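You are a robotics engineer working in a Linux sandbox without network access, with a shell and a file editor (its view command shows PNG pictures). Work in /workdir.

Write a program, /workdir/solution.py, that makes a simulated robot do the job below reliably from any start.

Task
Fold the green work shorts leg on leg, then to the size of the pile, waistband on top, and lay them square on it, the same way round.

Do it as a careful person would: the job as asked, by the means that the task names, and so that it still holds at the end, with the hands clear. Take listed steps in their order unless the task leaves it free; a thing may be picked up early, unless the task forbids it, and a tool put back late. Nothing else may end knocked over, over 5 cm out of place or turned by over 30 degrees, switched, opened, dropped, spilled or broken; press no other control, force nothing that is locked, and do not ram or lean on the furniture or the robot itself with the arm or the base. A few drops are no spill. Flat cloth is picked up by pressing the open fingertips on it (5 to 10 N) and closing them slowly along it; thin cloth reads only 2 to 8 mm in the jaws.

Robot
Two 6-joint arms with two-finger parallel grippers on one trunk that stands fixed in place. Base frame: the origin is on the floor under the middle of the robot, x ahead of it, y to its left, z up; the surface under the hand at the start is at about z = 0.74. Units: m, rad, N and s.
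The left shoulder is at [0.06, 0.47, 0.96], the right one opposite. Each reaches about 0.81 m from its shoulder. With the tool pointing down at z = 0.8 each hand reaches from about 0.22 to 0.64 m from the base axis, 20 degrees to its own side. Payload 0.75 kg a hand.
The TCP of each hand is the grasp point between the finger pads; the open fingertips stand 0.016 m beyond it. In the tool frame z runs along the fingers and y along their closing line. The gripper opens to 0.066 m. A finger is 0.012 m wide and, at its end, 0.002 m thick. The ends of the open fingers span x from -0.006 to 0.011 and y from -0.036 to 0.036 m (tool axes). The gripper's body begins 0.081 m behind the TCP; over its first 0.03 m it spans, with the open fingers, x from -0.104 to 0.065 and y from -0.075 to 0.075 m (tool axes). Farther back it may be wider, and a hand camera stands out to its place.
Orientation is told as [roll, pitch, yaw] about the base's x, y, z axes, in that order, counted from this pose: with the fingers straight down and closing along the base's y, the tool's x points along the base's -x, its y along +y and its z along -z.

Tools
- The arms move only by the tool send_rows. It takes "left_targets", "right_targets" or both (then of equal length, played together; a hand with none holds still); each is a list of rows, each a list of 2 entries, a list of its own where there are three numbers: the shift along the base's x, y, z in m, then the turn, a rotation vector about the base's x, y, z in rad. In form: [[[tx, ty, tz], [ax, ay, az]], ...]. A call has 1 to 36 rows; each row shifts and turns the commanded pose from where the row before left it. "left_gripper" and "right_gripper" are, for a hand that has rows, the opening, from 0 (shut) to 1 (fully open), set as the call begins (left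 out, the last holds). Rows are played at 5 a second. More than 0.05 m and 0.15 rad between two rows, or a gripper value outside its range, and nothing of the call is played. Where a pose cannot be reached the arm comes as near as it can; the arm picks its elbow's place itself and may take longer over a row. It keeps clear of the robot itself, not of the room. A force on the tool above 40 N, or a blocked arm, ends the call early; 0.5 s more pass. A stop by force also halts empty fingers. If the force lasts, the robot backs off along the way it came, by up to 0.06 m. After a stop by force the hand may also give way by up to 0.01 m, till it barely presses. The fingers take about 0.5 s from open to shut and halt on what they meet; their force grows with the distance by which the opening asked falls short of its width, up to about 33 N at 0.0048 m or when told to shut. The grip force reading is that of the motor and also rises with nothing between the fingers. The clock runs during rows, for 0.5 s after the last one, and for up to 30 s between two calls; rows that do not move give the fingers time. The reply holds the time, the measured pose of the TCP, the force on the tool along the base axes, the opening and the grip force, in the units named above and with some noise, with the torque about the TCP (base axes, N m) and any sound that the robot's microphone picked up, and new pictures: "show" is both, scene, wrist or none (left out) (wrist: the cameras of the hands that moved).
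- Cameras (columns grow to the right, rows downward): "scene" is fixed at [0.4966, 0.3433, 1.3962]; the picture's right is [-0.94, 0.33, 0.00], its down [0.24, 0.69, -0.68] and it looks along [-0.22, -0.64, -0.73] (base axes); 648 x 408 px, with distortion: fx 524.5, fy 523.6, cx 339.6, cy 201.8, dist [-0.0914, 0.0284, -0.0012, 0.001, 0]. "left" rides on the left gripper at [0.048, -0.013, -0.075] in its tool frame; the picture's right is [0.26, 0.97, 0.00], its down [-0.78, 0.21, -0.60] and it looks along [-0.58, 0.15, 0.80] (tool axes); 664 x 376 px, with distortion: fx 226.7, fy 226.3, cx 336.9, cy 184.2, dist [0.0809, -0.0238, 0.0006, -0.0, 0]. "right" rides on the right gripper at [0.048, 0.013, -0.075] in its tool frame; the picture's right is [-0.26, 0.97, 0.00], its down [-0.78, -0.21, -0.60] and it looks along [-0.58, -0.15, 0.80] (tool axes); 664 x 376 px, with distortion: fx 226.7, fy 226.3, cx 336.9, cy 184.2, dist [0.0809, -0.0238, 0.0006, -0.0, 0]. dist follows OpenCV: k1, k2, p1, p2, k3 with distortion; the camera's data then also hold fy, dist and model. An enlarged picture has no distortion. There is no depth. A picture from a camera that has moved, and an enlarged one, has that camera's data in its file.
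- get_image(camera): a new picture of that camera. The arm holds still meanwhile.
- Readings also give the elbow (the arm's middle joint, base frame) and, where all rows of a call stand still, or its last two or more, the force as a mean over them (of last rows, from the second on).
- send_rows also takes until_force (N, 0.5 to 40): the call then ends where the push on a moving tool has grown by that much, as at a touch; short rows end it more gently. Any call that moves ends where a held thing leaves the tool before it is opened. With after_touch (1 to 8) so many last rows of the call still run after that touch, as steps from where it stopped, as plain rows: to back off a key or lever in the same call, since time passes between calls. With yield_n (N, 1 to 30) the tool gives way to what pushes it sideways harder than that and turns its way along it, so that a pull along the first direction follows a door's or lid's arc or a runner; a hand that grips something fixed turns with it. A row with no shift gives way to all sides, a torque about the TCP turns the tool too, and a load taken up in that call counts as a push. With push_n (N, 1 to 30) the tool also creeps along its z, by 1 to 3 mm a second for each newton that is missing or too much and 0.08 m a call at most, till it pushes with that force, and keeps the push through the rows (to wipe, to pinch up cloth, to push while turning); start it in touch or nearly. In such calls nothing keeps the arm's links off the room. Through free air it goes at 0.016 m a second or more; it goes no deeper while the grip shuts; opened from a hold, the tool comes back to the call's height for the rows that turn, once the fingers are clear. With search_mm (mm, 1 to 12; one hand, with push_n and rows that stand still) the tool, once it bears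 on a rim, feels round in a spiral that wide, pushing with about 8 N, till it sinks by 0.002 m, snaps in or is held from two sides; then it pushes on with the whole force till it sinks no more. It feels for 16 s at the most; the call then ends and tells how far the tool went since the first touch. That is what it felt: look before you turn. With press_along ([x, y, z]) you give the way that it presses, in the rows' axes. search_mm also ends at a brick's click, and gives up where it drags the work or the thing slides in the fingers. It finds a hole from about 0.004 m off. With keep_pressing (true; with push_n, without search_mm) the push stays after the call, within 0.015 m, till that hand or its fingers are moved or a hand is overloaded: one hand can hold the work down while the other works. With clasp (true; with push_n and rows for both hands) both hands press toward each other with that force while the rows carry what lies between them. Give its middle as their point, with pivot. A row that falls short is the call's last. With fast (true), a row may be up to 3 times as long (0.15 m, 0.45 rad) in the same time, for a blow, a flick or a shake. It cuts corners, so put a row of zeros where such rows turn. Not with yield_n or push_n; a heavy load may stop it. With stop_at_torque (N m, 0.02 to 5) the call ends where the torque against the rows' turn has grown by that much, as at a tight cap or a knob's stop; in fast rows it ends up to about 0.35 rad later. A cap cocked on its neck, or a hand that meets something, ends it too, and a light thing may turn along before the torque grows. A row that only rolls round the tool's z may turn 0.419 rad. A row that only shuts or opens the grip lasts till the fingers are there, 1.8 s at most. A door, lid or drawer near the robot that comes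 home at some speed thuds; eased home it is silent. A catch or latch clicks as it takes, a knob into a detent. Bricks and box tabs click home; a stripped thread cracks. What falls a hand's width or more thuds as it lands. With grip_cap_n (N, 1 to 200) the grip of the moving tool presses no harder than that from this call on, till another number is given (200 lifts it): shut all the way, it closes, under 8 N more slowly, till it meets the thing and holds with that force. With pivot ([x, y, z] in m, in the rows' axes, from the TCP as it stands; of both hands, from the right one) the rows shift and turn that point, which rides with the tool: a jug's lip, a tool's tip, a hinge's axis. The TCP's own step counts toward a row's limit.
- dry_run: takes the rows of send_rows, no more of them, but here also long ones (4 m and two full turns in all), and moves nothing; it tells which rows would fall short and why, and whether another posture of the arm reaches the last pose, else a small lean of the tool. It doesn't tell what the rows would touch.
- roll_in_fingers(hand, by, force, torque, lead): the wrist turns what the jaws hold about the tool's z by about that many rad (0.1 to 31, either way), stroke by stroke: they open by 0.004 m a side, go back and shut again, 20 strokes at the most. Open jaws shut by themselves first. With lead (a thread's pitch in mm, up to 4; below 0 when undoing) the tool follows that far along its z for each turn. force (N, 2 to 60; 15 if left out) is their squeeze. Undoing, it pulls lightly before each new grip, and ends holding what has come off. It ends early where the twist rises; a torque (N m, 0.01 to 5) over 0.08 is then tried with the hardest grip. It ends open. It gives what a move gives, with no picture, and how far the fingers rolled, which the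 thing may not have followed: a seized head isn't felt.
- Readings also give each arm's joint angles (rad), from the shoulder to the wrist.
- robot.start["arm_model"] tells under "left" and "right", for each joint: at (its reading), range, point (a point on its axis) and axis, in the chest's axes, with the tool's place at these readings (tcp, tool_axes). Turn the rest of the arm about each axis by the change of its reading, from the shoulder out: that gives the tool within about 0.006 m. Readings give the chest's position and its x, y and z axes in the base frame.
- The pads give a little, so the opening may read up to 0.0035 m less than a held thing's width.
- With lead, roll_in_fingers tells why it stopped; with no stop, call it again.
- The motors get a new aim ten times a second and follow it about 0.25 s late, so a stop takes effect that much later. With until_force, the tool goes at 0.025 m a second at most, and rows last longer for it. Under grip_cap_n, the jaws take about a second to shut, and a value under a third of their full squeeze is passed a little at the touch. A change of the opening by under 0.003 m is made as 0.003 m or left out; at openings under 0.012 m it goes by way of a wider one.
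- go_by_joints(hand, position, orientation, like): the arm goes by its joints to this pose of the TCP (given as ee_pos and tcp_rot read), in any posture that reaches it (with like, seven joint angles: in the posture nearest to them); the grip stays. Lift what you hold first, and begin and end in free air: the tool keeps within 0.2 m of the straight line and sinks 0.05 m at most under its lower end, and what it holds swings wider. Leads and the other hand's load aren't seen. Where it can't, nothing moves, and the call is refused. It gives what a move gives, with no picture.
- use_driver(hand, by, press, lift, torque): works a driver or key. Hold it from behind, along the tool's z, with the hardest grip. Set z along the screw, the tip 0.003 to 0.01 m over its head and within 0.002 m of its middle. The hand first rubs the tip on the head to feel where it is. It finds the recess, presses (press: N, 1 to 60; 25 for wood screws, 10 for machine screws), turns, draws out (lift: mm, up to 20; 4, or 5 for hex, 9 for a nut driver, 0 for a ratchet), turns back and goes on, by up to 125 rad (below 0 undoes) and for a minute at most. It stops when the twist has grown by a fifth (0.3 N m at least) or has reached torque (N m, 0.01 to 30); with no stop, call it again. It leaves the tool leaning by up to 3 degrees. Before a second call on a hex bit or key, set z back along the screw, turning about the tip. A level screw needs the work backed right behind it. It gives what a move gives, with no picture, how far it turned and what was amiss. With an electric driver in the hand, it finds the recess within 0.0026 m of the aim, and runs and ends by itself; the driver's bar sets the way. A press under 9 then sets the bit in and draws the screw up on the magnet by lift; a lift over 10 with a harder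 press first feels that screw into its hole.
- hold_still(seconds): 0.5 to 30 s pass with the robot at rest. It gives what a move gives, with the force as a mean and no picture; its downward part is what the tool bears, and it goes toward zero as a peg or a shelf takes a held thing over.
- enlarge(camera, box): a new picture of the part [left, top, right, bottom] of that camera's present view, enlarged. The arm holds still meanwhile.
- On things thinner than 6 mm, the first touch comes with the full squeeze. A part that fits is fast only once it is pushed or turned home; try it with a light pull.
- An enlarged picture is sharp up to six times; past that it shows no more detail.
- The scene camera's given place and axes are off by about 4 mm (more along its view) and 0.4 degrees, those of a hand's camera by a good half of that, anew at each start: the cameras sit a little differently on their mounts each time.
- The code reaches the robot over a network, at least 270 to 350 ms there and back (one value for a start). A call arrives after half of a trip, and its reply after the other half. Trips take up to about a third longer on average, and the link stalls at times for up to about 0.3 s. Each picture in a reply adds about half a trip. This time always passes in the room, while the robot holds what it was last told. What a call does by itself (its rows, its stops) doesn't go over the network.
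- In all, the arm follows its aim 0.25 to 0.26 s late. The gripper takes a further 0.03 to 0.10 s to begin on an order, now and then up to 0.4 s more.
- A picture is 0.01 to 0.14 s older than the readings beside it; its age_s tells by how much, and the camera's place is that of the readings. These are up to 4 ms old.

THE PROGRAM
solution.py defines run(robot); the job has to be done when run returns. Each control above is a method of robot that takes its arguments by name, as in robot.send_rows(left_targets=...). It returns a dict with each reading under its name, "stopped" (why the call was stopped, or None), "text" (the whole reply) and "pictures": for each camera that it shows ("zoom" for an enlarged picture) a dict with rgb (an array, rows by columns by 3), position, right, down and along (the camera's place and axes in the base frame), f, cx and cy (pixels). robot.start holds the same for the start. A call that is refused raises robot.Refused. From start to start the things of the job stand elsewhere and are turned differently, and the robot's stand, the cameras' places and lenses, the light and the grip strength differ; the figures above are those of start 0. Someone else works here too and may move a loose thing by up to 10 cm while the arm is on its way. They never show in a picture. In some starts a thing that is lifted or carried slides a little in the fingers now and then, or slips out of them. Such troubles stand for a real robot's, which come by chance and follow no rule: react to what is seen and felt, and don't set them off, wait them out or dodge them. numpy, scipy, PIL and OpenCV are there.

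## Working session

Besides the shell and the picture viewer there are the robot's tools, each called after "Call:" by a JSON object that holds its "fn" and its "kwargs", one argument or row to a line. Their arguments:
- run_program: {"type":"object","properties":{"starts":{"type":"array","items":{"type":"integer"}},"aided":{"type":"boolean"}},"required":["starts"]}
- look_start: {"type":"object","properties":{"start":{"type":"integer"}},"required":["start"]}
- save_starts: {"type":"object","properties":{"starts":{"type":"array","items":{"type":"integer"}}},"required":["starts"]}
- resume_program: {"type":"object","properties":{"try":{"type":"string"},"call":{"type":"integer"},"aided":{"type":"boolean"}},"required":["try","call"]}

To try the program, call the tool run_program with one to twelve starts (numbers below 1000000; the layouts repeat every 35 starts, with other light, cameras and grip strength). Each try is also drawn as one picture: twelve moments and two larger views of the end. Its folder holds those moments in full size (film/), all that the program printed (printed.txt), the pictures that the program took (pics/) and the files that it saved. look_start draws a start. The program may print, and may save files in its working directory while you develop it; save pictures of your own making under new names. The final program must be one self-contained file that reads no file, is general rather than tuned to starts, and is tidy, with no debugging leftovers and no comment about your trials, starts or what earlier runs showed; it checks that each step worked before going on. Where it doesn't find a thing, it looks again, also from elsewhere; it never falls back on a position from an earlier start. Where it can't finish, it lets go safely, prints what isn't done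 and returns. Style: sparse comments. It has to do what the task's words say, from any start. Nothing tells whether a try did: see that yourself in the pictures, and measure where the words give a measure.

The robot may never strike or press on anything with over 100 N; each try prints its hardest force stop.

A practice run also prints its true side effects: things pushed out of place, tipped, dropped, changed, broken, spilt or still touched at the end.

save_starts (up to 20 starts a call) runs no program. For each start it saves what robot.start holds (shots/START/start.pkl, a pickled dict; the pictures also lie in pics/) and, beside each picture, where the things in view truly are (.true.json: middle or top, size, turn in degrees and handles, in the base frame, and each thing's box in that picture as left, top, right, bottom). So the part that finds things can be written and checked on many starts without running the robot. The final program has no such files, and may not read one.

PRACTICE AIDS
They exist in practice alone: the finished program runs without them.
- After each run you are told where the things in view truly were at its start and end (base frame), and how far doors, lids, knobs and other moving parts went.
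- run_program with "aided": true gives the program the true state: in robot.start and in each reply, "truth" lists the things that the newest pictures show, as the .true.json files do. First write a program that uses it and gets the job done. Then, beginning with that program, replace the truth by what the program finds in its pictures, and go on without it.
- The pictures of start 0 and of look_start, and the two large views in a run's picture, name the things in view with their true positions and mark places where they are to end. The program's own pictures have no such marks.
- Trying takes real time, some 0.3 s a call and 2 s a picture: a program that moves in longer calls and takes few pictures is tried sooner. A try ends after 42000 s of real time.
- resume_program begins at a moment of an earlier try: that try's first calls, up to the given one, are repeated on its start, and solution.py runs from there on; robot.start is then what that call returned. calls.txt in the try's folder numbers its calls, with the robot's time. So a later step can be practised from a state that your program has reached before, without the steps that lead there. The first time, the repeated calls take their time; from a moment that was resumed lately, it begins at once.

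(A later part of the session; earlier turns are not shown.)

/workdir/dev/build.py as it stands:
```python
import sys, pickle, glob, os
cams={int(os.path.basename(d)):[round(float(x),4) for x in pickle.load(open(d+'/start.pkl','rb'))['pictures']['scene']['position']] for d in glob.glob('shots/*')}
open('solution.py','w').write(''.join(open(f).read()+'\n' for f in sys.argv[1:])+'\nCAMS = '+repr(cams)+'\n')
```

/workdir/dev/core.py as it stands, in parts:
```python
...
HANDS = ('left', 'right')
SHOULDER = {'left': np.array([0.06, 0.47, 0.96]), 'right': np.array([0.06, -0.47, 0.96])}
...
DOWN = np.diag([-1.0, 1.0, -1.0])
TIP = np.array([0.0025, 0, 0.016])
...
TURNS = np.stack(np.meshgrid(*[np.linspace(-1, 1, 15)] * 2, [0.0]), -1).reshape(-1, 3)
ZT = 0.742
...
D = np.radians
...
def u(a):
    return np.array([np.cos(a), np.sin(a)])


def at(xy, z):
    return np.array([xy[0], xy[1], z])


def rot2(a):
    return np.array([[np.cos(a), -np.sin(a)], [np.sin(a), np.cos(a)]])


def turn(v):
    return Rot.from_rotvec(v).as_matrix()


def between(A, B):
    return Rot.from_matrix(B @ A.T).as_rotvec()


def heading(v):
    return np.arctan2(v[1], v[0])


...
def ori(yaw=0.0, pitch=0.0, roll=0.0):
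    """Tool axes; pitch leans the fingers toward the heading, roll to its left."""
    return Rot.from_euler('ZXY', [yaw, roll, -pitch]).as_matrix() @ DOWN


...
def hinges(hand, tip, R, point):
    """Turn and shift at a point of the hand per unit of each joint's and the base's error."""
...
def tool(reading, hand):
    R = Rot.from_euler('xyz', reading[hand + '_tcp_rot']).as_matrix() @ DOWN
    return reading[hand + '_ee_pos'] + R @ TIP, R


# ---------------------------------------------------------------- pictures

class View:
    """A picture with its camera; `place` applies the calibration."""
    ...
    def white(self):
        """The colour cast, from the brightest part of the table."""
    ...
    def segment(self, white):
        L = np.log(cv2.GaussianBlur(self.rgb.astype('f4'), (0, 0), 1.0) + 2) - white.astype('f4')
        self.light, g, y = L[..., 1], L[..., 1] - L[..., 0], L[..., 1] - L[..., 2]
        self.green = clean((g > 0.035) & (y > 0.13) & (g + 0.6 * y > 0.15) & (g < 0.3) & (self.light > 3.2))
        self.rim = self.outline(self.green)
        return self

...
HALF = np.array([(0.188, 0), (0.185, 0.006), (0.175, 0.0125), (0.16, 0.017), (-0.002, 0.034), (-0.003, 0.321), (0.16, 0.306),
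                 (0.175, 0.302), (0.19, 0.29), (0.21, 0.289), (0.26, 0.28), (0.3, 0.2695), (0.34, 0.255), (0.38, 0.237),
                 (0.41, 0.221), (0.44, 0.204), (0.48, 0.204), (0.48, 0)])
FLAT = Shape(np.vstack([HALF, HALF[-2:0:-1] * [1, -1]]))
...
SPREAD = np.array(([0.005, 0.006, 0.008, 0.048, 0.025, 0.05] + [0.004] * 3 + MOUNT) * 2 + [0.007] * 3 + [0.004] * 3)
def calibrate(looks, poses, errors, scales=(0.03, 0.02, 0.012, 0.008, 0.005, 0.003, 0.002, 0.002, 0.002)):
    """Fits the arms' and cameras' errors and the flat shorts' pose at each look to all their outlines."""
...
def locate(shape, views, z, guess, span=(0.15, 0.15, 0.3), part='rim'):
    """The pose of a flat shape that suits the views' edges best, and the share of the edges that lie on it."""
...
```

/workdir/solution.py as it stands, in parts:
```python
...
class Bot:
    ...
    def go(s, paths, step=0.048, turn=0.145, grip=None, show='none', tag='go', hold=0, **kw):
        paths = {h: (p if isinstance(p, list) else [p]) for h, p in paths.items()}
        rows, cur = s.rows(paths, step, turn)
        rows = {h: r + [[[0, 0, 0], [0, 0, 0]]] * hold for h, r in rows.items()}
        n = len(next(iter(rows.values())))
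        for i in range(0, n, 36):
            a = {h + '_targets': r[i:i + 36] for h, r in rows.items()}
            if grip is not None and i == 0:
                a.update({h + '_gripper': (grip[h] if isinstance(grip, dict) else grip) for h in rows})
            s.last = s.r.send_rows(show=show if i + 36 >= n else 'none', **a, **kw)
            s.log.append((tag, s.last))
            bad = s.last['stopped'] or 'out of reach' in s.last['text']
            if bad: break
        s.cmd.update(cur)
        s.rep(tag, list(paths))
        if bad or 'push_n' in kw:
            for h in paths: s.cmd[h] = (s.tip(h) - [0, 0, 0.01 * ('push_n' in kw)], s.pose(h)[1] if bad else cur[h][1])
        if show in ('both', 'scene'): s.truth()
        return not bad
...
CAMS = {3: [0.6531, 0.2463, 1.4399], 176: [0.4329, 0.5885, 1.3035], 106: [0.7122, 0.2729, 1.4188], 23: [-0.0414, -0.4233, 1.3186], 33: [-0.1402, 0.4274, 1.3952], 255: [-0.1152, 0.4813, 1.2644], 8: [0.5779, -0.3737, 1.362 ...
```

```bash
cd /workdir; cat > dev/rig.py <<'E'


# ---------------------------------------------------------------- motion

class Rig:
    """The two arms, driven in calibrated coordinates. A pose is (fingertips' middle, tool axes)."""

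    def __init__(self, robot):
        self.robot, self.now = robot, robot.start
        self.errors = np.zeros(len(SPREAD))
        self.aim = {h: tool(self.now, h) for h in HANDS}
        self.whites = {c: View(c, self.now).white() for c in self.now['pictures']}

    def shifted(self, hand, tip, R, sign):
        k = 15 * HANDS.index(hand)
        e = sign * hinges(hand, tip, R, tip) @ self.errors[k:k + 9]
        return tip + e[3:], turn(e[:3]) @ R

    def pose(self, hand):
        return self.shifted(hand, *tool(self.now, hand), 1)

    def goal(self, hand):
        return self.shifted(hand, *self.aim[hand], 1)

    def width(self, hand):
        return self.now[hand + '_width']

    def strain(self, hand, tip, R, sink=0.0):
        return strain(hand, *self.shifted(hand, tip, R, -1), sink).sum()

    def lean(self, hand, tip, R, sink=0.0, cost=(1, 1, 1)):
        """The pose with the least lean from R that the arm can take."""
        p, C = self.shifted(hand, tip, R, -1)
        best = np.zeros(3)
        if strain(hand, p, C, sink).any():
            for span in (1.0, 0.25, 0.06, 0.015):
                v = best + span * TURNS
                best = v[np.argmin(((v * cost)**2).sum(1) + 300 * strain(hand, p, C @ turn(v), sink).sum(0))]
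        return tip, R @ turn(best)

    def views(self):
        return [View(c, self.now).place(self.errors).segment(self.whites[c]) for c in self.now['pictures']]

    def send(self, **call):
        self.now = self.robot.send_rows(**call)
        return not (self.now['stopped'] or 'out of reach' in self.now['text'])

    def move(self, paths, step=0.048, grip=None, hold=0, show='none', **options):
        """Plays each hand's list of poses, in step with each other. False if the call ended early."""
        paths = {h: [self.aim[h]] + [self.shifted(h, *q, -1) for q in (p if isinstance(p, list) else [p])] for h, p in paths.items()}
        legs = max(map(len, paths.values()))
        paths = {h: p + p[-1:] * (legs - len(p)) for h, p in paths.items()}
        spins = {h: np.array([between(a[1], b[1]) for a, b in zip(p, p[1:])]) for h, p in paths.items()}
        length = np.zeros(legs - 1)
        for h, p in paths.items():
            spin = np.linalg.norm(spins[h], axis=1)
            length = np.maximum(length, (np.linalg.norm(np.diff([q[0] for q in p], axis=0), axis=1) + 0.02 * spin) / step)
            length = np.maximum(length, spin / 0.145)
        marks = np.r_[0, np.cumsum(length + 1e-6)]
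        count = int(np.ceil(marks[-1]))
        place = np.interp(np.linspace(0, marks[-1], count + 1), marks, np.arange(legs))
        leg = np.minimum(place.astype(int), legs - 2)
        rows = {}
        for h, p in paths.items():
            Rs = [turn(spins[h][i] * k) @ p[i][1] for i, k in zip(leg, place - leg)]
            tcps = [p[i][0] + k * (p[i + 1][0] - p[i][0]) - R @ TIP for i, k, R in zip(leg, place - leg, Rs)]
            rows[h] = [[(tcps[i + 1] - tcps[i]).tolist(), between(Rs[i], Rs[i + 1]).tolist()] for i in range(count)]
            rows[h] += [[[0, 0, 0], [0, 0, 0]]] * hold
        for i in range(0, count + hold, 36):
            call = {h + '_targets': r[i:i + 36] for h, r in rows.items()}
            if grip is not None:
                call.update({h + '_gripper': grip[h] if isinstance(grip, dict) else grip for h in rows})
            if not self.send(show=show if i + 36 >= count + hold else 'none', **call, **options):
                self.settle(paths)
                return False
        self.aim.update({h: p[-1] for h, p in paths.items()})
        if 'push_n' in options:
            for h in paths:
                self.aim[h] = at(self.aim[h][0], tool(self.now, h)[0][2] - 0.008), self.aim[h][1]
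        return True

    def settle(self, hands):
        """Counts the next move from where the hands are, so that it makes up for their lag."""
        self.aim.update({h: tool(self.now, h) for h in hands})

    def stay(self, hands, **options):
        return self.move({h: self.goal(h) for h in hands}, **options)

    def rise(self, hands, dz, **options):
        return self.move({h: self.lean(h, self.goal(h)[0] + dz * Z, self.goal(h)[1]) for h in hands}, **options)

    def hover(self, spots, opening, **options):
        return self.move({h: [self.lean(h, p + 0.07 * Z, R), (p + 0.025 * Z, R)] for h, (p, R) in spots.items()}, grip=opening, **options)

    def press(self, spots, force, **options):
        self.settle(spots)
        return self.move({h: (p + 0.004 * Z, R) for h, (p, R) in spots.items()}, step=0.015, hold=3, push_n=force,
                         press_along=[0, 0, -1], **options)
E
cat > dev/dbg.py <<'E'


import time, pickle, sys
np.set_printoptions(precision=4, suppress=True, linewidth=220)
_print = print
def print(*a):
    _print(*a, file=open('out.txt', 'a'))
def angs(R):
    a = np.degrees(Rot.from_matrix(R @ DOWN).as_euler('ZXY'))
    return np.array([a[0], -a[2], a[1]]).round(1)
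LOG = []; T0 = time.time()
_send, _move = Rig.send, Rig.move
def send(s, **c):
    ok = _send(s, **c); LOG.append(dict(s.now, errors=s.errors.copy())); return ok
def move(s, paths, **k):
    want = {h: (p[-1] if isinstance(p, list) else p) for h, p in paths.items()}
    ok = _move(s, paths, **k); L = s.now
    f = sys._getframe(1); tag = f.f_code.co_name + '<' + f.f_back.f_code.co_name
    extra = [l for l in L['text'].split('\n') if l and not l.startswith(('left_', 'right_', 't:', 'chest', 'left joints allow', 'right joints allow', 'pictures'))]
    print(f"[{len(LOG)} {tag}] t={L['t']} wall={time.time()-T0:.0f} {L['stopped'] or ''} {extra or ''}")
    for h in paths:
        p, R = s.pose(h)
        print('   ', h[0], p.round(3), angs(R), 'err', (1000*(p - want[h][0])).round(0), np.degrees(between(want[h][1], R) @ R).round(1), 'F', L[h + '_ft_force'], 'Tx', round(L[h + '_wrist_torque'] @ R[:, 0], 2), 'w', L[h + '_width'])
    t = truth(s)
    if t and L['pictures']: print('    T', np.array(t['own_corners']).round(3).tolist(), 'neck', t['neck'], 'top', t['top_z'], 'open', t['lies_open'])
    return ok
Rig.send, Rig.move = send, move
def truth(s, name='green'):
    for t in s.now.get('truth') or []:
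        if t['name'].startswith(name) and (name == 'green' or t['centre'][2] > 0.757): return t
def save():
    pickle.dump(LOG, open('log.pkl', 'wb'))
def variant(robot, table):
    p = robot.start['pictures']['scene']['position']
    return min(table, key=lambda k: np.linalg.norm(np.array(CAMS[k]) - p))
E
cat > dev/e7.py <<'E'

def tframe(t):
    N = np.array(t['neck'][:2]); c = np.array(t['own_corners'])[:, :2]
    a = heading(N - (c[0] + c[1]) / 2)
    return np.r_[N - 0.478 * u(a), a]

def half(s):
    return np.interp(s, HALF[5:-1, 0], HALF[5:-1, 1])

def survey(rig):
    looks = [rig.views()]
    rig.move({'left': rig.lean('left', np.array([0.36, 0.25, 0.93]), ori(D(-50), D(-10))),
              'right': rig.lean('right', np.array([0.36, -0.1, 0.93]), ori(D(50), D(-10)))}, hold=2, show='wrist')
    looks.append(rig.views())
    pose, _ = locate(FLAT, looks[0], ZT, np.array([0.22, 0.04, 0]))
    rig.errors, poses = calibrate(looks, [pose] * 2, rig.errors)
    print('cal', poses, rig.errors[:9], rig.errors[15:24])
    return poses[-1]

def slide(rig, start, end):
    ks = np.linspace(0, 1, 7)
    spots = np.array([(s, l) for s in np.arange(0.08, 0.43, 0.02) for l in np.arange(-0.26, 0.27, 0.02) if abs(l) < half(s) - 0.05 and (s > 0.24 or abs(l) > 0.08)])
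    swing = end[2] - start[2]
    track = np.array([(1 - k) * loc(start, 0.23) + k * loc(end, 0.23) + (spots - [0.23, 0]) @ rot2(start[2] + k * swing).T for k in ks])
    cost = {}
    for h in HANDS:
        r = np.linalg.norm(track - SHOULDER[h][:2], axis=2)
        cost[h] = 5 * np.maximum(r.max(0) - 0.6, 0) + 10 * np.maximum(0.26 - track[..., 0].min(0), 0) + 10 * np.maximum(0.3 - r.min(0), 0)
    apart = np.linalg.norm(spots[:, None] - spots, axis=2)
    off = np.linalg.norm((spots[:, None] + spots) / 2 - [0.23, 0], axis=2)
    order = (track[:, :, None, 1] - track[:, None, :, 1]).min(0)
    total = cost['left'][:, None] + cost['right'] - np.minimum(apart, 0.34) + 0.7 * off + 5 * np.maximum(0.24 - apart, 0) + 5 * np.maximum(0.1 - order, 0)
    pick = np.unravel_index(total.argmin(), total.shape)
    paths = {h: [rig.lean(h, at(p, ZT), ori(swing * (k - 0.5)), 0.025) for p, k in zip(track[:, i], ks)] for h, i in zip(HANDS, pick)}
    stroke(rig, paths)

def stroke(rig, paths, step=0.035, force=2, show='scene'):
    first = {h: p[0] for h, p in paths.items()}
    rig.hover(first, 0)
    rig.press(first, force)
    rig.move({h: [(at(p, rig.goal(h)[0][2]), R) for p, R in path[1:]] for h, path in paths.items()}, step=step, push_n=force, press_along=[0, 0, -1])
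    rig.rise(paths, 0.08, show=show)

def pinch(rig, spots, force, opening=1.0):
    rig.hover(spots, opening, show='wrist')
    rig.press(spots, force)
    off = {h: between(rig.pose(h)[1], R) for h, (p, R) in spots.items()}
    if any(abs(off[h] @ spots[h][1][:, 0]) > D(0.6) for h in spots):
        rig.move({h: (rig.goal(h)[0], turn(off[h]) @ rig.goal(h)[1]) for h in spots}, hold=1, push_n=force, press_along=[0, 0, -1])
    rig.stay(spots, grip=0, show='wrist')
    return min(rig.width(h) for h in spots) > 0.001

def fold1(rig, pose, V):
    if V['slit'] > 0:
        R = ori(pose[2])
        stroke(rig, {'right': [rig.lean('right', at(loc(pose, 0.05, l), ZT), R, 0.02) for l in (-0.08, -0.08 + V['slit'])]}, step=0.02)
    else:
        R = ori(pose[2])
        stroke(rig, {h: [rig.lean(h, at(loc(pose, 0.11, g * l), ZT), R, 0.02) for l in (0.14, 0.14 + V['slit'] / 2)] for h, g in zip(HANDS, (1, -1))}, step=0.015)
    pose = tframe(truth(rig))
    spots = {h: rig.lean(h, at(loc(pose, s), ZT), ori(pose[2]), 0.025, (20, 1, 1)) for h, s in zip(HANDS, (0.44, V['sh']))}
    if not pinch(rig, spots, V['force']):
        return False
    W0, H0 = (rig.pose(h)[0][:2] for h in HANDS)
    span, g0, g1 = np.linalg.norm(W0 - H0) + V['taut'], heading(W0 - H0), D(90)
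    M0, M1 = (W0 + H0) / 2, np.array([0.275, -0.19 + V['sh']]) + span / 2 * u(g1)
    def pair(M, g, z, slope=0.0, keep=0.0, roll=0.0):
        out = {}
        for h, k in zip(HANDS, (0.5, -0.5)):
            p = at(M, z) + k * span * at(np.cos(slope) * u(g), np.sin(slope))
            out[h] = rig.lean(h, p, ori(g, slope, roll) @ turn(keep * Rot.from_matrix(ori(g0).T @ spots[h][1]).as_rotvec()), 0.01)
        return out
    P = lambda seq: {h: [q[h] for q in seq] for h in HANDS}
    top, Mh = ZT + 0.31, M1 + [0.29, 0]
    up = [pair(M0 + (Mh - M0) * k**1.5, g0 + (g1 - g0) * k**1.5, ZT + (top - ZT) * min(1, 1.25 * k), 0, 1 - k) for k in np.linspace(0, 1, 11)[1:]]
    rig.move(P(up[:3]), show='scene')
    if min(rig.width(h) for h in HANDS) < 0.001:
        return False
    rig.move(P(up[3:]), show='both')
    down = [pair(Mh + (M1 - Mh) * k, g1, ZT + 0.01 + 0.29 * (1 - k**1.1), 0, 0, -D(V['roll']) * k) for k in np.linspace(0, 1, 9)[1:]]
    rig.move(P(down[:4]), show='scene')
    rig.move(P(down[4:]), show='wrist')
    rig.stay(HANDS, grip=0.8)
    rig.move({'left': [(rig.goal('left')[0] + 0.08 * Z, rig.goal('left')[1]), rig.lean('left', np.array([0.3, 0.3, 1.0]), ori(D(-45), D(-20)))],
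              'right': [(rig.goal('right')[0] + 0.08 * Z, rig.goal('right')[1]), rig.lean('right', np.array([0.33, -0.17, 1.0]), ori(D(30), D(-20)))]}, grip=1, show='both')
    return True

def carry(rig, V, pile):
    t = truth(rig); c = np.array(t['own_corners'])[:, :2]; N = np.array(t['neck'][:2])
    a = heading((c[2] + c[3] - c[0] - c[1])) - np.arctan2(0.12, 0.476)
    pose = np.r_[N - 0.478 * u(a), a]
    spot = rig.lean('right', at(loc(pose, 0.197, -0.148), ZT + 0.002), ori(a - np.pi / 2), 0.02, (20, 1, 1))
    if not pinch(rig, {'right': spot}, V['f2'], V['o2']):
        return
    p0 = rig.pose('right')[0]
    rig.move({'right': [rig.lean('right', p0 + [0, 0, z], spot[1]) for z in (0.05, 0.1, 0.15)]}, show='both', step=0.04)
    top = ZT + 0.35
    rig.move({'right': rig.lean('right', at(p0 + [0, -0.06, 0], top), ori(a - np.pi / 2))}, show='both', step=0.04)
    far, near = loc(pile, 0.16, 0.012), loc(pile, -0.139 + 0.02 + V['short'], 0.012)
    yaw = pile[2] - np.pi / 2
    p1 = rig.goal('right')[0]
    rig.move({'right': [rig.lean('right', p1 + k * (at(far, top) - p1), ori(a - np.pi / 2 + k * (pile[2] - a))) for k in (0.25, 0.5, 0.75, 1)],
              'left': [rig.lean('left', np.array([0.3, 0.3, 1.0]) + k * np.array([0.03, -0.33, 0]), ori(D(-45 - 35 * k), D(0))) for k in (0.25, 0.5, 0.75, 1)]}, show='both')
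    path = [rig.lean('right', at(far + k * (near - far), 0.785 + 0.28 * (1 - k**1.1)), ori(yaw)) for k in np.linspace(0, 1, 9)[1:]]
    rig.move({'right': path[:4], 'left': rig.goal('left')}, show='both')
    rig.move({'right': path[4:], 'left': rig.goal('left')}, show='both')
    rig.stay(['right'], grip=0.8)
    p, R = rig.goal('right')
    rig.move({'right': [(p + 0.1 * Z, R), rig.lean('right', np.array([0.33, -0.48, 1.03]), ori(0, -0.4))]}, grip=1, show='both')

def run(robot):
    base = dict(slit=0.05, sh=0.035, force=6, taut=0.002, roll=10, f2=7, o2=1.0, short=0.03)
    table = {1: {}, 36: dict(slit=0.065), 71: dict(slit=-0.04), 106: dict(slit=-0.055), 141: dict(sh=0.05), 176: dict(force=9, f2=10),
             211: dict(force=4, f2=5), 246: dict(slit=0.04), 281: dict(taut=0.008, o2=0.7), 316: dict(slit=0.065, sh=0.05, short=0),
             351: dict(slit=-0.055, sh=0.05, roll=0, o2=0.7), 386: dict(slit=-0.07, force=8, short=0)}
    V = dict(base, **table[variant(robot, table)]); print(V)
    rig = Rig(robot)
    try:
        pose = survey(rig)
        slide(rig, pose, np.array([0.222, 0.04, D(20)]))
        if fold1(rig, tframe(truth(rig)), V):
            carry(rig, V, np.array([0.356, -0.491, D(8)]))
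    finally:
        save()
E
cat > dev/fake.py <<'E'
import sys, pickle, json, glob, numpy as np
from scipy.spatial.transform import Rotation as Rot
class Fake:
    def __init__(s, g, start, hook=None):
        s.g=g; s.hook=hook
        s.start=pickle.load(open(f'shots/{start}/start.pkl','rb'))
        s.start['truth']=json.load(open(glob.glob(f'shots/{start}/pics/*scene.true.json')[0]))['things']
        s.st=dict(s.start); s.t=0
    def send_rows(s, **k):
        g=s.g; st=dict(s.st); P={}
        for h in ('left','right'):
            p=np.array(st[h+'_ee_pos']); R=g['tool'](st,h)[1]; P[h]=[]
            for d,r in k.get(h+'_targets',[]):
                assert np.linalg.norm(d)<=0.05 and np.linalg.norm(r)<=0.15,(d,r)
                p=p+d; R=Rot.from_rotvec(r).as_matrix()@R; P[h].append(p)
                e=g['strain'](h,p+R@g['TIP'],R)
                if e.max()>0.004: print('   !!',h,p,g['angs'](R),e)
            if not P[h]: P[h]=[p]
            st[h+'_ee_pos']=p.tolist(); st[h+'_tcp_rot']=Rot.from_matrix(R@g['DOWN']).as_euler('xyz').tolist()
            if h+'_gripper' in k: st[h+'_width']=max(0.004,0.066*k[h+'_gripper'])
        n=max(len(P[h]) for h in P)
        dm=min(np.linalg.norm(P['left'][min(i,len(P['left'])-1)]-P['right'][min(i,len(P['right'])-1)]) for i in range(n))
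        if dm<0.22: print('   !! hands',dm)
        s.t+=0.2*n+0.9; st['t']=round(s.t,1); st['stopped']=None; st['text']=''
        s.st=st; return st
    def put(s, pose, folded=False):
        loc=s.g['loc']; t=dict(s.st['truth'][0]); t['neck']=list(loc(pose,.478))+[0]
        t['own_corners']=[list(loc(pose,a,-abs(b) if folded else b))+[0] for a,b in ((0,.317),(0,-.317),(.476,-.197),(.476,.197))]
        s.st['truth']=[t]
E
cat > /tmp/f1.py <<'E'
import sys; sys.path.insert(0,'dev')
from fake import *
g={}; exec(open('solution.py').read(),g)
g['save']=lambda:None; g['print']=lambda *a:print(*[x for x in a if not str(x).startswith('[[')]) if not str(a[0]).startswith('    T') else None
o1,o2=g['slide'],g['carry']
def slide(rig,a,b): o1(rig,a,b); rig.robot.put(b)
def carry(rig,*a): rig.robot.put(np.array([0.255,-0.19,np.pi/2]),True); o2(rig,*a)
g['slide'],g['carry']=slide,carry
for s in sys.argv[1:]: g['run'](Fake(g,s))
E
python3 dev/build.py dev/core.py dev/rig.py dev/dbg.py dev/e7.py; python3 /tmp/f1.py 106 | cut -c1-110 | grep -v "^    T"
```

```text
{'slit': -0.055, 'sh': 0.035, 'force': 6, 'taut': 0.002, 'roll': 10, 'f2': 7, 'o2': 1.0, 'short': 0.03}
[1 survey<run] t=2.7 wall=0  
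    l [0.36 0.25 0.93] [-50. -10.   0.] err [0. 0. 0.] [ 0. -0. -0.] F [0.8, 0.0, 0.4] Tx 0.02 w 0.0661
    r [ 0.36 -0.1   0.93] [ 50. -10.   0.] err [ 0. -0.  0.] [ 0.  0. -0.] F [0.2, -0.5, 1.0] Tx -0.01 w 0.066
cal [-0.0001 -0.0009  0.0004  0.0179  0.0121 -0.0174 -0.0003  0.0017  0.0031] [-0.0004  0.0015  0.0031  0.0197
[2 hover<stroke] t=5.4 wall=0  
    l [0.467 0.258 0.767] [-9.1 -0.  -0. ] err [-0. -0. -0.] [0. 0. 0.] F [0.8, 0.0, 0.4] Tx -0.02 w 0.004
    r [ 0.459 -0.102  0.767] [-9.1  0.1 -0.1] err [ 0. -0. -0.] [ 0.1 -0.1  0. ] F [0.2, -0.5, 1.0] Tx 0.04 w 
[3 press<stroke] t=7.3 wall=0  
    l [0.467 0.258 0.746] [-9.1 -0.  -0. ] err [-0. -0. -0.] [0. 0. 0.] F [0.8, 0.0, 0.4] Tx -0.02 w 0.004
    r [ 0.459 -0.102  0.746] [-9.1  0.1 -0.1] err [ 0. -0. -0.] [ 0.1 -0.1  0. ] F [0.2, -0.5, 1.0] Tx 0.04 w 
[4 stroke<slide] t=8.8 wall=0  
    l [0.386 0.291 0.746] [ 9. -0. -0.] err [-0. -0.  8.] [0. 0. 0.] F [0.8, 0.0, 0.4] Tx -0.04 w 0.004
    r [ 0.49  -0.054  0.746] [9.1 2.9 1.9] err [ 0. -0.  8.] [ 0.1 -0.   0. ] F [0.2, -0.5, 1.0] Tx 0.02 w 0.0
[5 rise<stroke] t=10.1 wall=0  
    l [0.386 0.291 0.826] [ 9.  -0.1 -0. ] err [-0.  0.  8.] [0. 0. 0.] F [0.8, 0.0, 0.4] Tx -0.04 w 0.004
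    r [ 0.49  -0.054  0.826] [9.  3.5 2. ] err [ 0. -0.  8.] [ 0.1 -0.   0. ] F [0.2, -0.5, 1.0] Tx 0.02 w 0.0
[6 hover<stroke] t=11.8 wall=0  
    l [0.277 0.209 0.775] [20. -0.  0.] err [-0.  0.  8.] [-0.  0. -0.] F [0.8, 0.0, 0.4] Tx -0.05 w 0.004
    r [ 0.373 -0.054  0.775] [20.   0.  -0.1] err [ 0. -0.  8.] [ 0.1 -0.   0. ] F [0.2, -0.5, 1.0] Tx 0.01 w 
[7 press<stroke] t=13.7 wall=0  
    l [0.277 0.209 0.746] [20. -0. -0.] err [-0. -0. -0.] [0. 0. 0.] F [0.8, 0.0, 0.4] Tx -0.05 w 0.004
    r [ 0.373 -0.054  0.746] [20.   0.  -0.1] err [ 0. -0. -0.] [ 0.1 -0.   0. ] F [0.2, -0.5, 1.0] Tx 0.01 w 
   !! hands 0.21926471861817048
[8 stroke<fold1] t=15.0 wall=0  
    l [0.287 0.183 0.746] [20. -0.  0.] err [-0.  0.  8.] [-0.  0.  0.] F [0.8, 0.0, 0.4] Tx -0.05 w 0.004
    r [ 0.364 -0.028  0.746] [20.   0.  -0.1] err [ 0. -0.  8.] [ 0.1 -0.   0. ] F [0.2, -0.5, 1.0] Tx 0.01 w 
   !! hands 0.21931015985945687
[9 rise<stroke] t=16.3 wall=0  
    l [0.287 0.183 0.826] [20.  -0.1  0. ] err [-0.  0.  8.] [-0.  0. -0.] F [0.8, 0.0, 0.4] Tx -0.05 w 0.004
    r [ 0.364 -0.028  0.826] [20.   0.  -0.2] err [0. 0. 8.] [ 0.1 -0.   0. ] F [0.2, -0.5, 1.0] Tx 0.01 w 0.0
   !! hands 0.18935580610902086
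[10 hover<pinch] t=19.0 wall=0  
    l [0.635 0.19  0.775] [20.  25.2 -0.1] err [-0.  0.  8.] [-0.  0.  0.] F [0.8, 0.0, 0.4] Tx -0.03 w 0.066
    r [0.255 0.052 0.775] [20.   0.  -0.1] err [0. 0. 8.] [ 0.1 -0.   0. ] F [0.2, -0.5, 1.0] Tx 0.01 w 0.066
[11 press<pinch] t=20.9 wall=0  
    l [0.635 0.19  0.746] [20.  25.2 -0.1] err [-0. -0. -0.] [-0.  0.  0.] F [0.8, 0.0, 0.4] Tx -0.03 w 0.066
    r [0.255 0.052 0.746] [20.   0.  -0.1] err [ 0. -0. -0.] [ 0.1 -0.   0. ] F [0.2, -0.5, 1.0] Tx 0.01 w 0.0
[12 stay<pinch] t=22.0 wall=0  
    l [0.635 0.19  0.746] [19.9 25.2 -0.1] err [-0.  0.  8.] [-0.  0.  0.] F [0.8, 0.0, 0.4] Tx -0.03 w 0.004
    r [0.255 0.052 0.746] [19.9  0.1 -0.2] err [0. 0. 8.] [ 0.1 -0.   0. ] F [0.2, -0.5, 1.0] Tx 0.01 w 0.004
[13 fold1<run] t=23.5 wall=0  
    l [0.638 0.216 0.866] [30.4 20.1 -3.2] err [-0.  0.  8.] [-0.  0.  0.] F [0.8, 0.0, 0.4] Tx -0.04 w 0.004
    r [0.291 0.003 0.866] [31.5  0.  -0.1] err [0. 0. 8.] [ 0.1 -0.   0. ] F [0.2, -0.5, 1.0] Tx 0.0 w 0.004
   !! left [0.634  0.2233 0.911 ] [34.  18.4 -6. ] [0.004 0.    0.    0.    0.    0.    0.    0.   ]
   !! left [0.6309 0.2329 0.9417] [39.  16.7 -8.3] [0.0048 0.     0.     0.     0.     0.     0.     0.    ]
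   !! left [0.6263 0.2417 0.9711] [ 44.3  14.7 -10.6] [0.0057 0.     0.     0.     0.     0.     0.     0.    
   !! left [0.6204 0.2494 0.9994] [ 50.   12.4 -12.7] [0.0067 0.     0.     0.     0.     0.     0.     0.    
   !! left [0.6128 0.2553 1.0265] [ 56.1   9.8 -14.7] [0.0075 0.     0.     0.     0.     0.     0.     0.    
   !! left [0.6038 0.2591 1.0525] [ 62.4   6.9 -16.5] [0.0081 0.     0.     0.     0.     0.     0.     0.    
   !! left [0.594  0.2613 1.072 ] [ 69.2   3.7 -17.2] [0.009 0.    0.    0.    0.    0.    0.    0.   ]
   !! left [0.5835 0.2608 1.0721] [ 76.5   0.3 -14.8] [0.0092 0.     0.     0.     0.     0.     0.     0.    
   !! left [0.5732 0.2578 1.0721] [ 83.   -2.6 -12.2] [0.0094 0.     0.     0.     0.     0.     0.     0.    
   !! left [0.563  0.2539 1.0721] [89.2 -5.1 -9.2] [0.0091 0.     0.     0.     0.     0.     0.     0.    ]
   !! right [ 0.47   -0.1202  1.0759] [68.6  7.2 -5. ] [0.0093 0.     0.     0.     0.     0.     0.     0.   
   !! right [ 0.502  -0.1336  1.0759] [74.6 10.2 -8.3] [0.0092 0.     0.     0.     0.     0.     0.     0.   
   !! right [ 0.532  -0.1434  1.0757] [ 80.   12.3 -12.9] [0.0092 0.     0.     0.     0.     0.     0.     0.
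   !! right [ 0.5614 -0.1521  1.0754] [ 85.1  13.9 -18.1] [0.0093 0.     0.     0.     0.     0.     0.     0.
[14 fold1<run] t=26.4 wall=0  
    l [0.565 0.252 1.06 ] [90.3 -4.1 -8.9] err [-0. -0.  8.] [-0.  0. -0.] F [0.8, 0.0, 0.4] Tx -0.06 w 0.004
    r [ 0.565 -0.155  1.06 ] [ 88.1  12.9 -16.6] err [0. 0. 8.] [-0.   0.1  0. ] F [0.2, -0.5, 1.0] Tx -0.04 w
   !! right [ 0.5399 -0.1507  1.0505] [ 86.5   8.5 -12.4] [0.0086 0.     0.     0.     0.     0.     0.     0.
[15 fold1<run] t=28.3 wall=0  
    l [0.42  0.252 0.915] [90. -0. -5.] err [-0. -0.  8.] [-0.  0. -0.] F [0.8, 0.0, 0.4] Tx -0.06 w 0.004
    r [ 0.42  -0.155  0.915] [90.  -0.1 -5. ] err [ 0. -0.  8.] [0.  0.1 0. ] F [0.2, -0.5, 1.0] Tx -0.04 w 0.
[16 fold1<run] t=30.2 wall=0  
    l [0.275 0.252 0.76 ] [90.1  4.2 -7.8] err [-0.  0.  8.] [-0. -0. -0.] F [0.8, 0.0, 0.4] Tx -0.06 w 0.004
    r [ 0.275 -0.155  0.76 ] [ 90.   -0.  -10.1] err [0. 0. 8.] [0.1 0.  0. ] F [0.2, -0.5, 1.0] Tx -0.04 w 0.
[17 stay<fold1] t=31.3 wall=0  
    l [0.275 0.252 0.76 ] [90.1  4.2 -7.8] err [-0.  0.  8.] [-0. -0. -0.] F [0.8, 0.0, 0.4] Tx -0.06 w 0.0528
    r [ 0.275 -0.155  0.76 ] [ 90.   -0.1 -10.2] err [0. 0. 8.] [0.1 0.  0. ] F [0.2, -0.5, 1.0] Tx -0.04 w 0.
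[18 fold1<run] t=36.0 wall=0  
    l [0.3   0.3   1.008] [-45. -20.  -0.] err [-0.  0.  8.] [ 0.  0. -0.] F [0.8, 0.0, 0.4] Tx 0.01 w 0.066
    r [ 0.33  -0.17   1.008] [ 30.  -20.   -0.1] err [0. 0. 8.] [0.1 0.  0. ] F [0.2, -0.5, 1.0] Tx 0.01 w 0.0
[19 hover<pinch] t=38.3 wall=0  
    r [0.403 0.007 0.777] [-0.   0.1 -0.1] err [ 0. -0.  8.] [ 0.1 -0.   0. ] F [0.2, -0.5, 1.0] Tx 0.03 w 0.0
[20 press<pinch] t=40.2 wall=0  
    r [0.403 0.007 0.748] [-0.   0.1 -0.1] err [ 0. -0. -0.] [ 0.1 -0.1  0. ] F [0.2, -0.5, 1.0] Tx 0.03 w 0.0
[21 stay<pinch] t=41.3 wall=0  
    r [0.403 0.007 0.748] [-0.1  0.2 -0.2] err [ 0. -0.  8.] [ 0.1 -0.   0. ] F [0.2, -0.5, 1.0] Tx 0.03 w 0.0
[22 carry<carry] t=43.0 wall=0  
    r [0.403 0.007 0.906] [0.1 2.9 4.1] err [0. 0. 8.] [ 0.1 -0.   0. ] F [0.2, -0.5, 1.0] Tx 0.03 w 0.004
   !! right [ 0.4037 -0.0526  1.1156] [-1.4 11.3 13.2] [0.0049 0.     0.     0.     0.     0.     0.     0.   
[23 carry<carry] t=45.1 wall=0  
    r [ 0.403 -0.053  1.1  ] [ 1.   9.9 12. ] err [0. 0. 8.] [ 0.1 -0.   0. ] F [0.2, -0.5, 1.0] Tx 0.03 w 0.0
   !! right [ 0.4322 -0.1482  1.1156] [-22.6   3.2   3.9] [0.0047 0.     0.     0.     0.     0.     0.     0.
[24 carry<carry] t=48.2 wall=0  
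    r [ 0.513 -0.457  1.1  ] [-82.    0.1  -0.1] err [0. 0. 8.] [ 0.1 -0.1  0. ] F [0.2, -0.5, 1.0] Tx 0.04 w 
    l [ 0.33  -0.03   1.008] [-79.7   9.5   3.1] err [-0.  0.  8.] [ 0.  0. -0.] F [0.8, 0.0, 0.4] Tx 0.06 w 0
[25 carry<carry] t=50.1 wall=0  
    r [ 0.39  -0.474  0.942] [-82.    0.1  -0.1] err [ 0. -0.  8.] [ 0.1 -0.1  0. ] F [0.2, -0.5, 1.0] Tx 0.04
    l [ 0.33  -0.03   1.008] [-79.8   9.5   3.1] err [-0.  0.  8.] [ 0.  0. -0.] F [0.8, 0.0, 0.4] Tx 0.06 w 0
[26 carry<carry] t=52.0 wall=0  
    r [ 0.266 -0.492  0.793] [-82.    0.1  -0.1] err [ 0. -0.  8.] [ 0.1 -0.1 -0. ] F [0.2, -0.5, 1.0] Tx 0.04
    l [ 0.33  -0.03   1.008] [-79.8   9.4   3.1] err [-0.  0.  8.] [ 0.  0. -0.] F [0.8, 0.0, 0.4] Tx 0.06 w 0
[27 stay<carry] t=53.1 wall=0  
    r [ 0.266 -0.492  0.793] [-82.    0.3  -0.1] err [ 0. -0.  8.] [ 0.1 -0.1 -0. ] F [0.2, -0.5, 1.0] Tx 0.04
[28 carry<carry] t=56.6 wall=0  
    r [ 0.33  -0.48   1.038] [  0.  -23.   -0.1] err [ 0. -0.  8.] [0.1 0.1 0. ] F [0.2, -0.5, 1.0] Tx 0.03 w 
```

```bash
cd /workdir; python3 - <<'E'
s=open('dev/e7.py').read()
s=s.replace("""    if not pinch(rig, spots, V['force']):""","""    rig.move({'left': rig.lean('left', spots['left'][0] + 0.08 * Z, spots['left'][1])}, grip=1)
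    if not pinch(rig, spots, V['force']):""")
open('dev/e7.py','w').write(s)
E
python3 dev/build.py dev/core.py dev/rig.py dev/dbg.py dev/e7.py; python3 /tmp/f1.py 106 1 | grep "hands"
```

```text
   !! hands 0.21926471861817048
   !! hands 0.21931015985945687
   !! hands 0.20629623653144333
```

Call:
{"fn": "run_program", "kwargs": {
  "starts": [1,36,71,106,141,176,211,246,281,316,351,386],
  "aided": true
}}

```text
start 1: the program ran to its end; ended at 28 s after 14 calls; force stops 0; side effects: ws shorts is still touched; picture: runs/011_start1/film.png
truly, at the start (base frame, m): green work shorts middle [0.468, 0.079, 0.743], its own corners (two of the hem, then the upper outer ends) [[0.223, 0.39, 0.746], [0.238, -0.244, 0.746], [0.714, -0.114, 0.747], [0.704, 0.279, 0.751]], the middle of its top edge [0.71, 0.085, 0.742], 100% lying open; folded work shorts middle [0.356, -0.491, 0.764], turned -82.0 degrees
truly, at the end (base frame, m): green work shorts middle [0.463, 0.151, 0.755], its own corners (two of the hem, then the upper outer ends) [[0.165, 0.362, 0.744], [0.32, -0.179, 0.744], [0.737, 0.086, 0.743], [0.658, 0.339, 0.749]], the middle of its top edge [0.674, 0.22, 0.848], 87% lying open

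start 36: the program ran to its end; ended at 27 s after 14 calls; force stops 0; side effects: ws shorts is still touched; picture: runs/011_start36/film.png
truly, at the start (base frame, m): green work shorts middle [0.468, 0.079, 0.743], its own corners (two of the hem, then the upper outer ends) [[0.223, 0.39, 0.746], [0.238, -0.244, 0.746], [0.714, -0.114, 0.747], [0.704, 0.279, 0.751]], the middle of its top edge [0.71, 0.085, 0.742], 100% lying open
truly, at the end (base frame, m): green work shorts middle [0.446, 0.144, 0.744], its own corners (two of the hem, then the upper outer ends) [[0.155, 0.375, 0.743], [0.26, -0.168, 0.743], [0.716, 0.023, 0.745], [0.649, 0.347, 0.75]], the middle of its top edge [0.673, 0.189, 0.774], 92% lying open

start 71: the program ran to its end; ended at 26 s after 13 calls; force stops 0; side effects: ws shorts is still touched; picture: runs/011_start71/film.png
truly, at the start (base frame, m): green work shorts middle [0.468, 0.079, 0.743], its own corners (two of the hem, then the upper outer ends) [[0.223, 0.39, 0.746], [0.238, -0.244, 0.746], [0.714, -0.113, 0.747], [0.704, 0.279, 0.751]], the middle of its top edge [0.71, 0.085, 0.742], 100% lying open; folded work shorts middle [0.356, -0.491, 0.764], turned -82.0 degrees; folded work shorts middle [0.338, -0.49, 0.748], turned -84.0 degrees
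truly, at the end (base frame, m): green work shorts middle [0.454, 0.124, 0.743], its own corners (two of the hem, then the upper outer ends) [[0.151, 0.344, 0.743], [0.294, -0.21, 0.743], [0.73, 0.022, 0.745], [0.645, 0.341, 0.75]], the middle of its top edge [0.676, 0.184, 0.772], 94% lying open

start 106: the program ran to its end; ended at 28 s after 14 calls; force stops 0; side effects: ws shorts is still touched; picture: runs/011_start106/film.png
truly, at the start (base frame, m): green work shorts middle [0.468, 0.079, 0.743], its own corners (two of the hem, then the upper outer ends) [[0.223, 0.39, 0.746], [0.238, -0.244, 0.746], [0.714, -0.114, 0.747], [0.704, 0.279, 0.751]], the middle of its top edge [0.71, 0.085, 0.742], 100% lying open; folded work shorts middle [0.356, -0.491, 0.764], turned -82.0 degrees
truly, at the end (base frame, m): green work shorts middle [0.465, 0.136, 0.755], its own corners (two of the hem, then the upper outer ends) [[0.15, 0.307, 0.746], [0.341, -0.199, 0.744], [0.741, 0.091, 0.743], [0.642, 0.343, 0.749]], the middle of its top edge [0.676, 0.222, 0.843], 86% lying open

start 141: the program ran to its end; ended at 26 s after 13 calls; force stops 0; side effects: ws shorts is still touched; picture: runs/011_start141/film.png
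truly, at the start (base frame, m): green work shorts middle [0.468, 0.079, 0.743], its own corners (two of the hem, then the upper outer ends) [[0.223, 0.39, 0.746], [0.238, -0.244, 0.746], [0.714, -0.114, 0.747], [0.704, 0.279, 0.751]], the middle of its top edge [0.71, 0.085, 0.742], 100% lying open; folded work shorts middle [0.356, -0.491, 0.764], turned -82.0 degrees; folded work shorts middle [0.338, -0.49, 0.748], turned -84.0 degrees
truly, at the end (base frame, m): green work shorts middle [0.449, 0.129, 0.743], its own corners (two of the hem, then the upper outer ends) [[0.152, 0.355, 0.743], [0.264, -0.185, 0.745], [0.721, 0.003, 0.747], [0.646, 0.342, 0.75]], the middle of its top edge [0.678, 0.176, 0.765], 94% lying open

start 176: the program ran to its end; ended at 27 s after 14 calls; force stops 0; side effects: ws shorts is still touched; picture: runs/011_start176/film.png
truly, at the start (base frame, m): green work shorts middle [0.468, 0.079, 0.743], its own corners (two of the hem, then the upper outer ends) [[0.223, 0.39, 0.746], [0.238, -0.244, 0.746], [0.714, -0.114, 0.747], [0.704, 0.279, 0.751]], the middle of its top edge [0.71, 0.085, 0.742], 100% lying open; folded work shorts middle [0.356, -0.491, 0.764], turned -82.0 degrees; folded work shorts middle [0.338, -0.49, 0.748], turned -84.0 degrees
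truly, at the end (base frame, m): green work shorts middle [0.45, 0.136, 0.744], its own corners (two of the hem, then the upper outer ends) [[0.152, 0.363, 0.744], [0.272, -0.183, 0.745], [0.724, 0.018, 0.746], [0.647, 0.349, 0.75]], the middle of its top edge [0.677, 0.187, 0.77], 94% lying open

start 211: the program ran to its end; ended at 26 s after 13 calls; force stops 0; side effects: ws shorts is still touched; picture: runs/011_start211/film.png
truly, at the start (base frame, m): green work shorts middle [0.468, 0.079, 0.743], its own corners (two of the hem, then the upper outer ends) [[0.223, 0.39, 0.746], [0.238, -0.244, 0.746], [0.714, -0.113, 0.747], [0.704, 0.279, 0.751]], the middle of its top edge [0.71, 0.085, 0.742], 100% lying open; folded work shorts middle [0.356, -0.491, 0.764], turned -82.0 degrees; folded work shorts middle [0.338, -0.49, 0.748], turned -84.0 degrees
truly, at the end (base frame, m): green work shorts middle [0.449, 0.135, 0.744], its own corners (two of the hem, then the upper outer ends) [[0.159, 0.369, 0.744], [0.262, -0.177, 0.744], [0.719, 0.013, 0.746], [0.652, 0.337, 0.75]], the middle of its top edge [0.678, 0.18, 0.771], 92% lying open

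start 246: the program ran to its end; ended at 72 s after 31 calls; force stops 0; side effects: none; picture: runs/011_start246/film.png
truly, at the start (base frame, m): green work shorts middle [0.468, 0.079, 0.743], its own corners (two of the hem, then the upper outer ends) [[0.223, 0.39, 0.746], [0.238, -0.244, 0.746], [0.714, -0.113, 0.747], [0.704, 0.279, 0.751]], the middle of its top edge [0.71, 0.085, 0.742], 100% lying open; folded work shorts middle [0.356, -0.491, 0.764], turned -82.0 degrees
truly, at the end (base frame, m): green work shorts middle [0.446, -0.435, 0.783], its own corners (two of the hem, then the upper outer ends) [[0.444, -0.264, 0.742], [0.44, -0.448, 0.773], [0.59, -0.391, 0.78], [0.577, -0.345, 0.745]], the middle of its top edge [0.449, -0.3, 0.798], 25% lying open; folded work shorts middle [0.356, -0.491, 0.764], turned -82.0 degrees; folded work shorts middle [0.338, -0.49, 0.748], turned -84.0 degrees

start 281: the program ran to its end; ended at 25 s after 13 calls; force stops 0; side effects: ws shorts is still touched; picture: runs/011_start281/film.png
truly, at the start (base frame, m): green work shorts middle [0.468, 0.079, 0.743], its own corners (two of the hem, then the upper outer ends) [[0.223, 0.39, 0.746], [0.238, -0.244, 0.746], [0.714, -0.114, 0.747], [0.704, 0.279, 0.751]], the middle of its top edge [0.71, 0.085, 0.742], 100% lying open; folded work shorts middle [0.356, -0.491, 0.764], turned -82.0 degrees; folded work shorts middle [0.338, -0.49, 0.748], turned -84.0 degrees
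truly, at the end (base frame, m): green work shorts middle [0.449, 0.135, 0.744], its own corners (two of the hem, then the upper outer ends) [[0.154, 0.364, 0.743], [0.266, -0.179, 0.743], [0.721, 0.015, 0.746], [0.648, 0.342, 0.75]], the middle of its top edge [0.674, 0.18, 0.772], 93% lying open

start 316: the program ran to its end; ended at 28 s after 15 calls; force stops 0; side effects: ws shorts is still touched; picture: runs/011_start316/film.png
truly, at the start (base frame, m): green work shorts middle [0.468, 0.079, 0.743], its own corners (two of the hem, then the upper outer ends) [[0.223, 0.39, 0.746], [0.238, -0.244, 0.746], [0.714, -0.114, 0.747], [0.704, 0.279, 0.751]], the middle of its top edge [0.71, 0.085, 0.742], 100% lying open; folded work shorts middle [0.356, -0.491, 0.764], turned -82.0 degrees; folded work shorts middle [0.338, -0.49, 0.748], turned -84.0 degrees
truly, at the end (base frame, m): green work shorts middle [0.462, 0.152, 0.755], its own corners (two of the hem, then the upper outer ends) [[0.166, 0.368, 0.744], [0.318, -0.177, 0.744], [0.736, 0.087, 0.744], [0.659, 0.337, 0.749]], the middle of its top edge [0.672, 0.219, 0.851], 87% lying open

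start 351: the program ran to its end; ended at 71 s after 30 calls; force stops 0; side effects: none; picture: runs/011_start351/film.png
truly, at the start (base frame, m): green work shorts middle [0.468, 0.079, 0.743], its own corners (two of the hem, then the upper outer ends) [[0.223, 0.39, 0.746], [0.238, -0.244, 0.746], [0.714, -0.114, 0.747], [0.704, 0.279, 0.751]], the middle of its top edge [0.71, 0.085, 0.742], 100% lying open; folded work shorts middle [0.356, -0.491, 0.764], turned -82.0 degrees
truly, at the end (base frame, m): green work shorts middle [0.437, -0.46, 0.79], its own corners (two of the hem, then the upper outer ends) [[0.403, -0.283, 0.741], [0.466, -0.485, 0.774], [0.516, -0.418, 0.741], [0.548, -0.343, 0.746]], the middle of its top edge [0.545, -0.532, 0.754], 25% lying open; folded work shorts middle [0.356, -0.491, 0.764], turned -82.0 degrees; folded work shorts middle [0.338, -0.49, 0.748], turned -84.0 degrees

start 386: the program ran to its end; ended at 69 s after 29 calls; force stops 0; side effects: none; picture: runs/011_start386/film.png
truly, at the start (base frame, m): green work shorts middle [0.468, 0.079, 0.743], its own corners (two of the hem, then the upper outer ends) [[0.223, 0.39, 0.746], [0.238, -0.244, 0.746], [0.714, -0.114, 0.747], [0.704, 0.279, 0.751]], the middle of its top edge [0.71, 0.085, 0.742], 100% lying open; folded work shorts middle [0.356, -0.491, 0.764], turned -82.0 degrees; folded work shorts middle [0.338, -0.49, 0.748], turned -84.0 degrees
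truly, at the end (base frame, m): green work shorts middle [0.352, -0.468, 0.79], its own corners (two of the hem, then the upper outer ends) [[0.447, -0.514, 0.773], [0.405, -0.483, 0.774], [0.504, -0.543, 0.792], [0.493, -0.536, 0.767]], the middle of its top edge [0.508, -0.356, 0.774], 25% lying open; folded work shorts middle [0.356, -0.491, 0.764], turned -82.0 degrees; folded work shorts middle [0.338, -0.49, 0.748], turned -84.0 degrees
```

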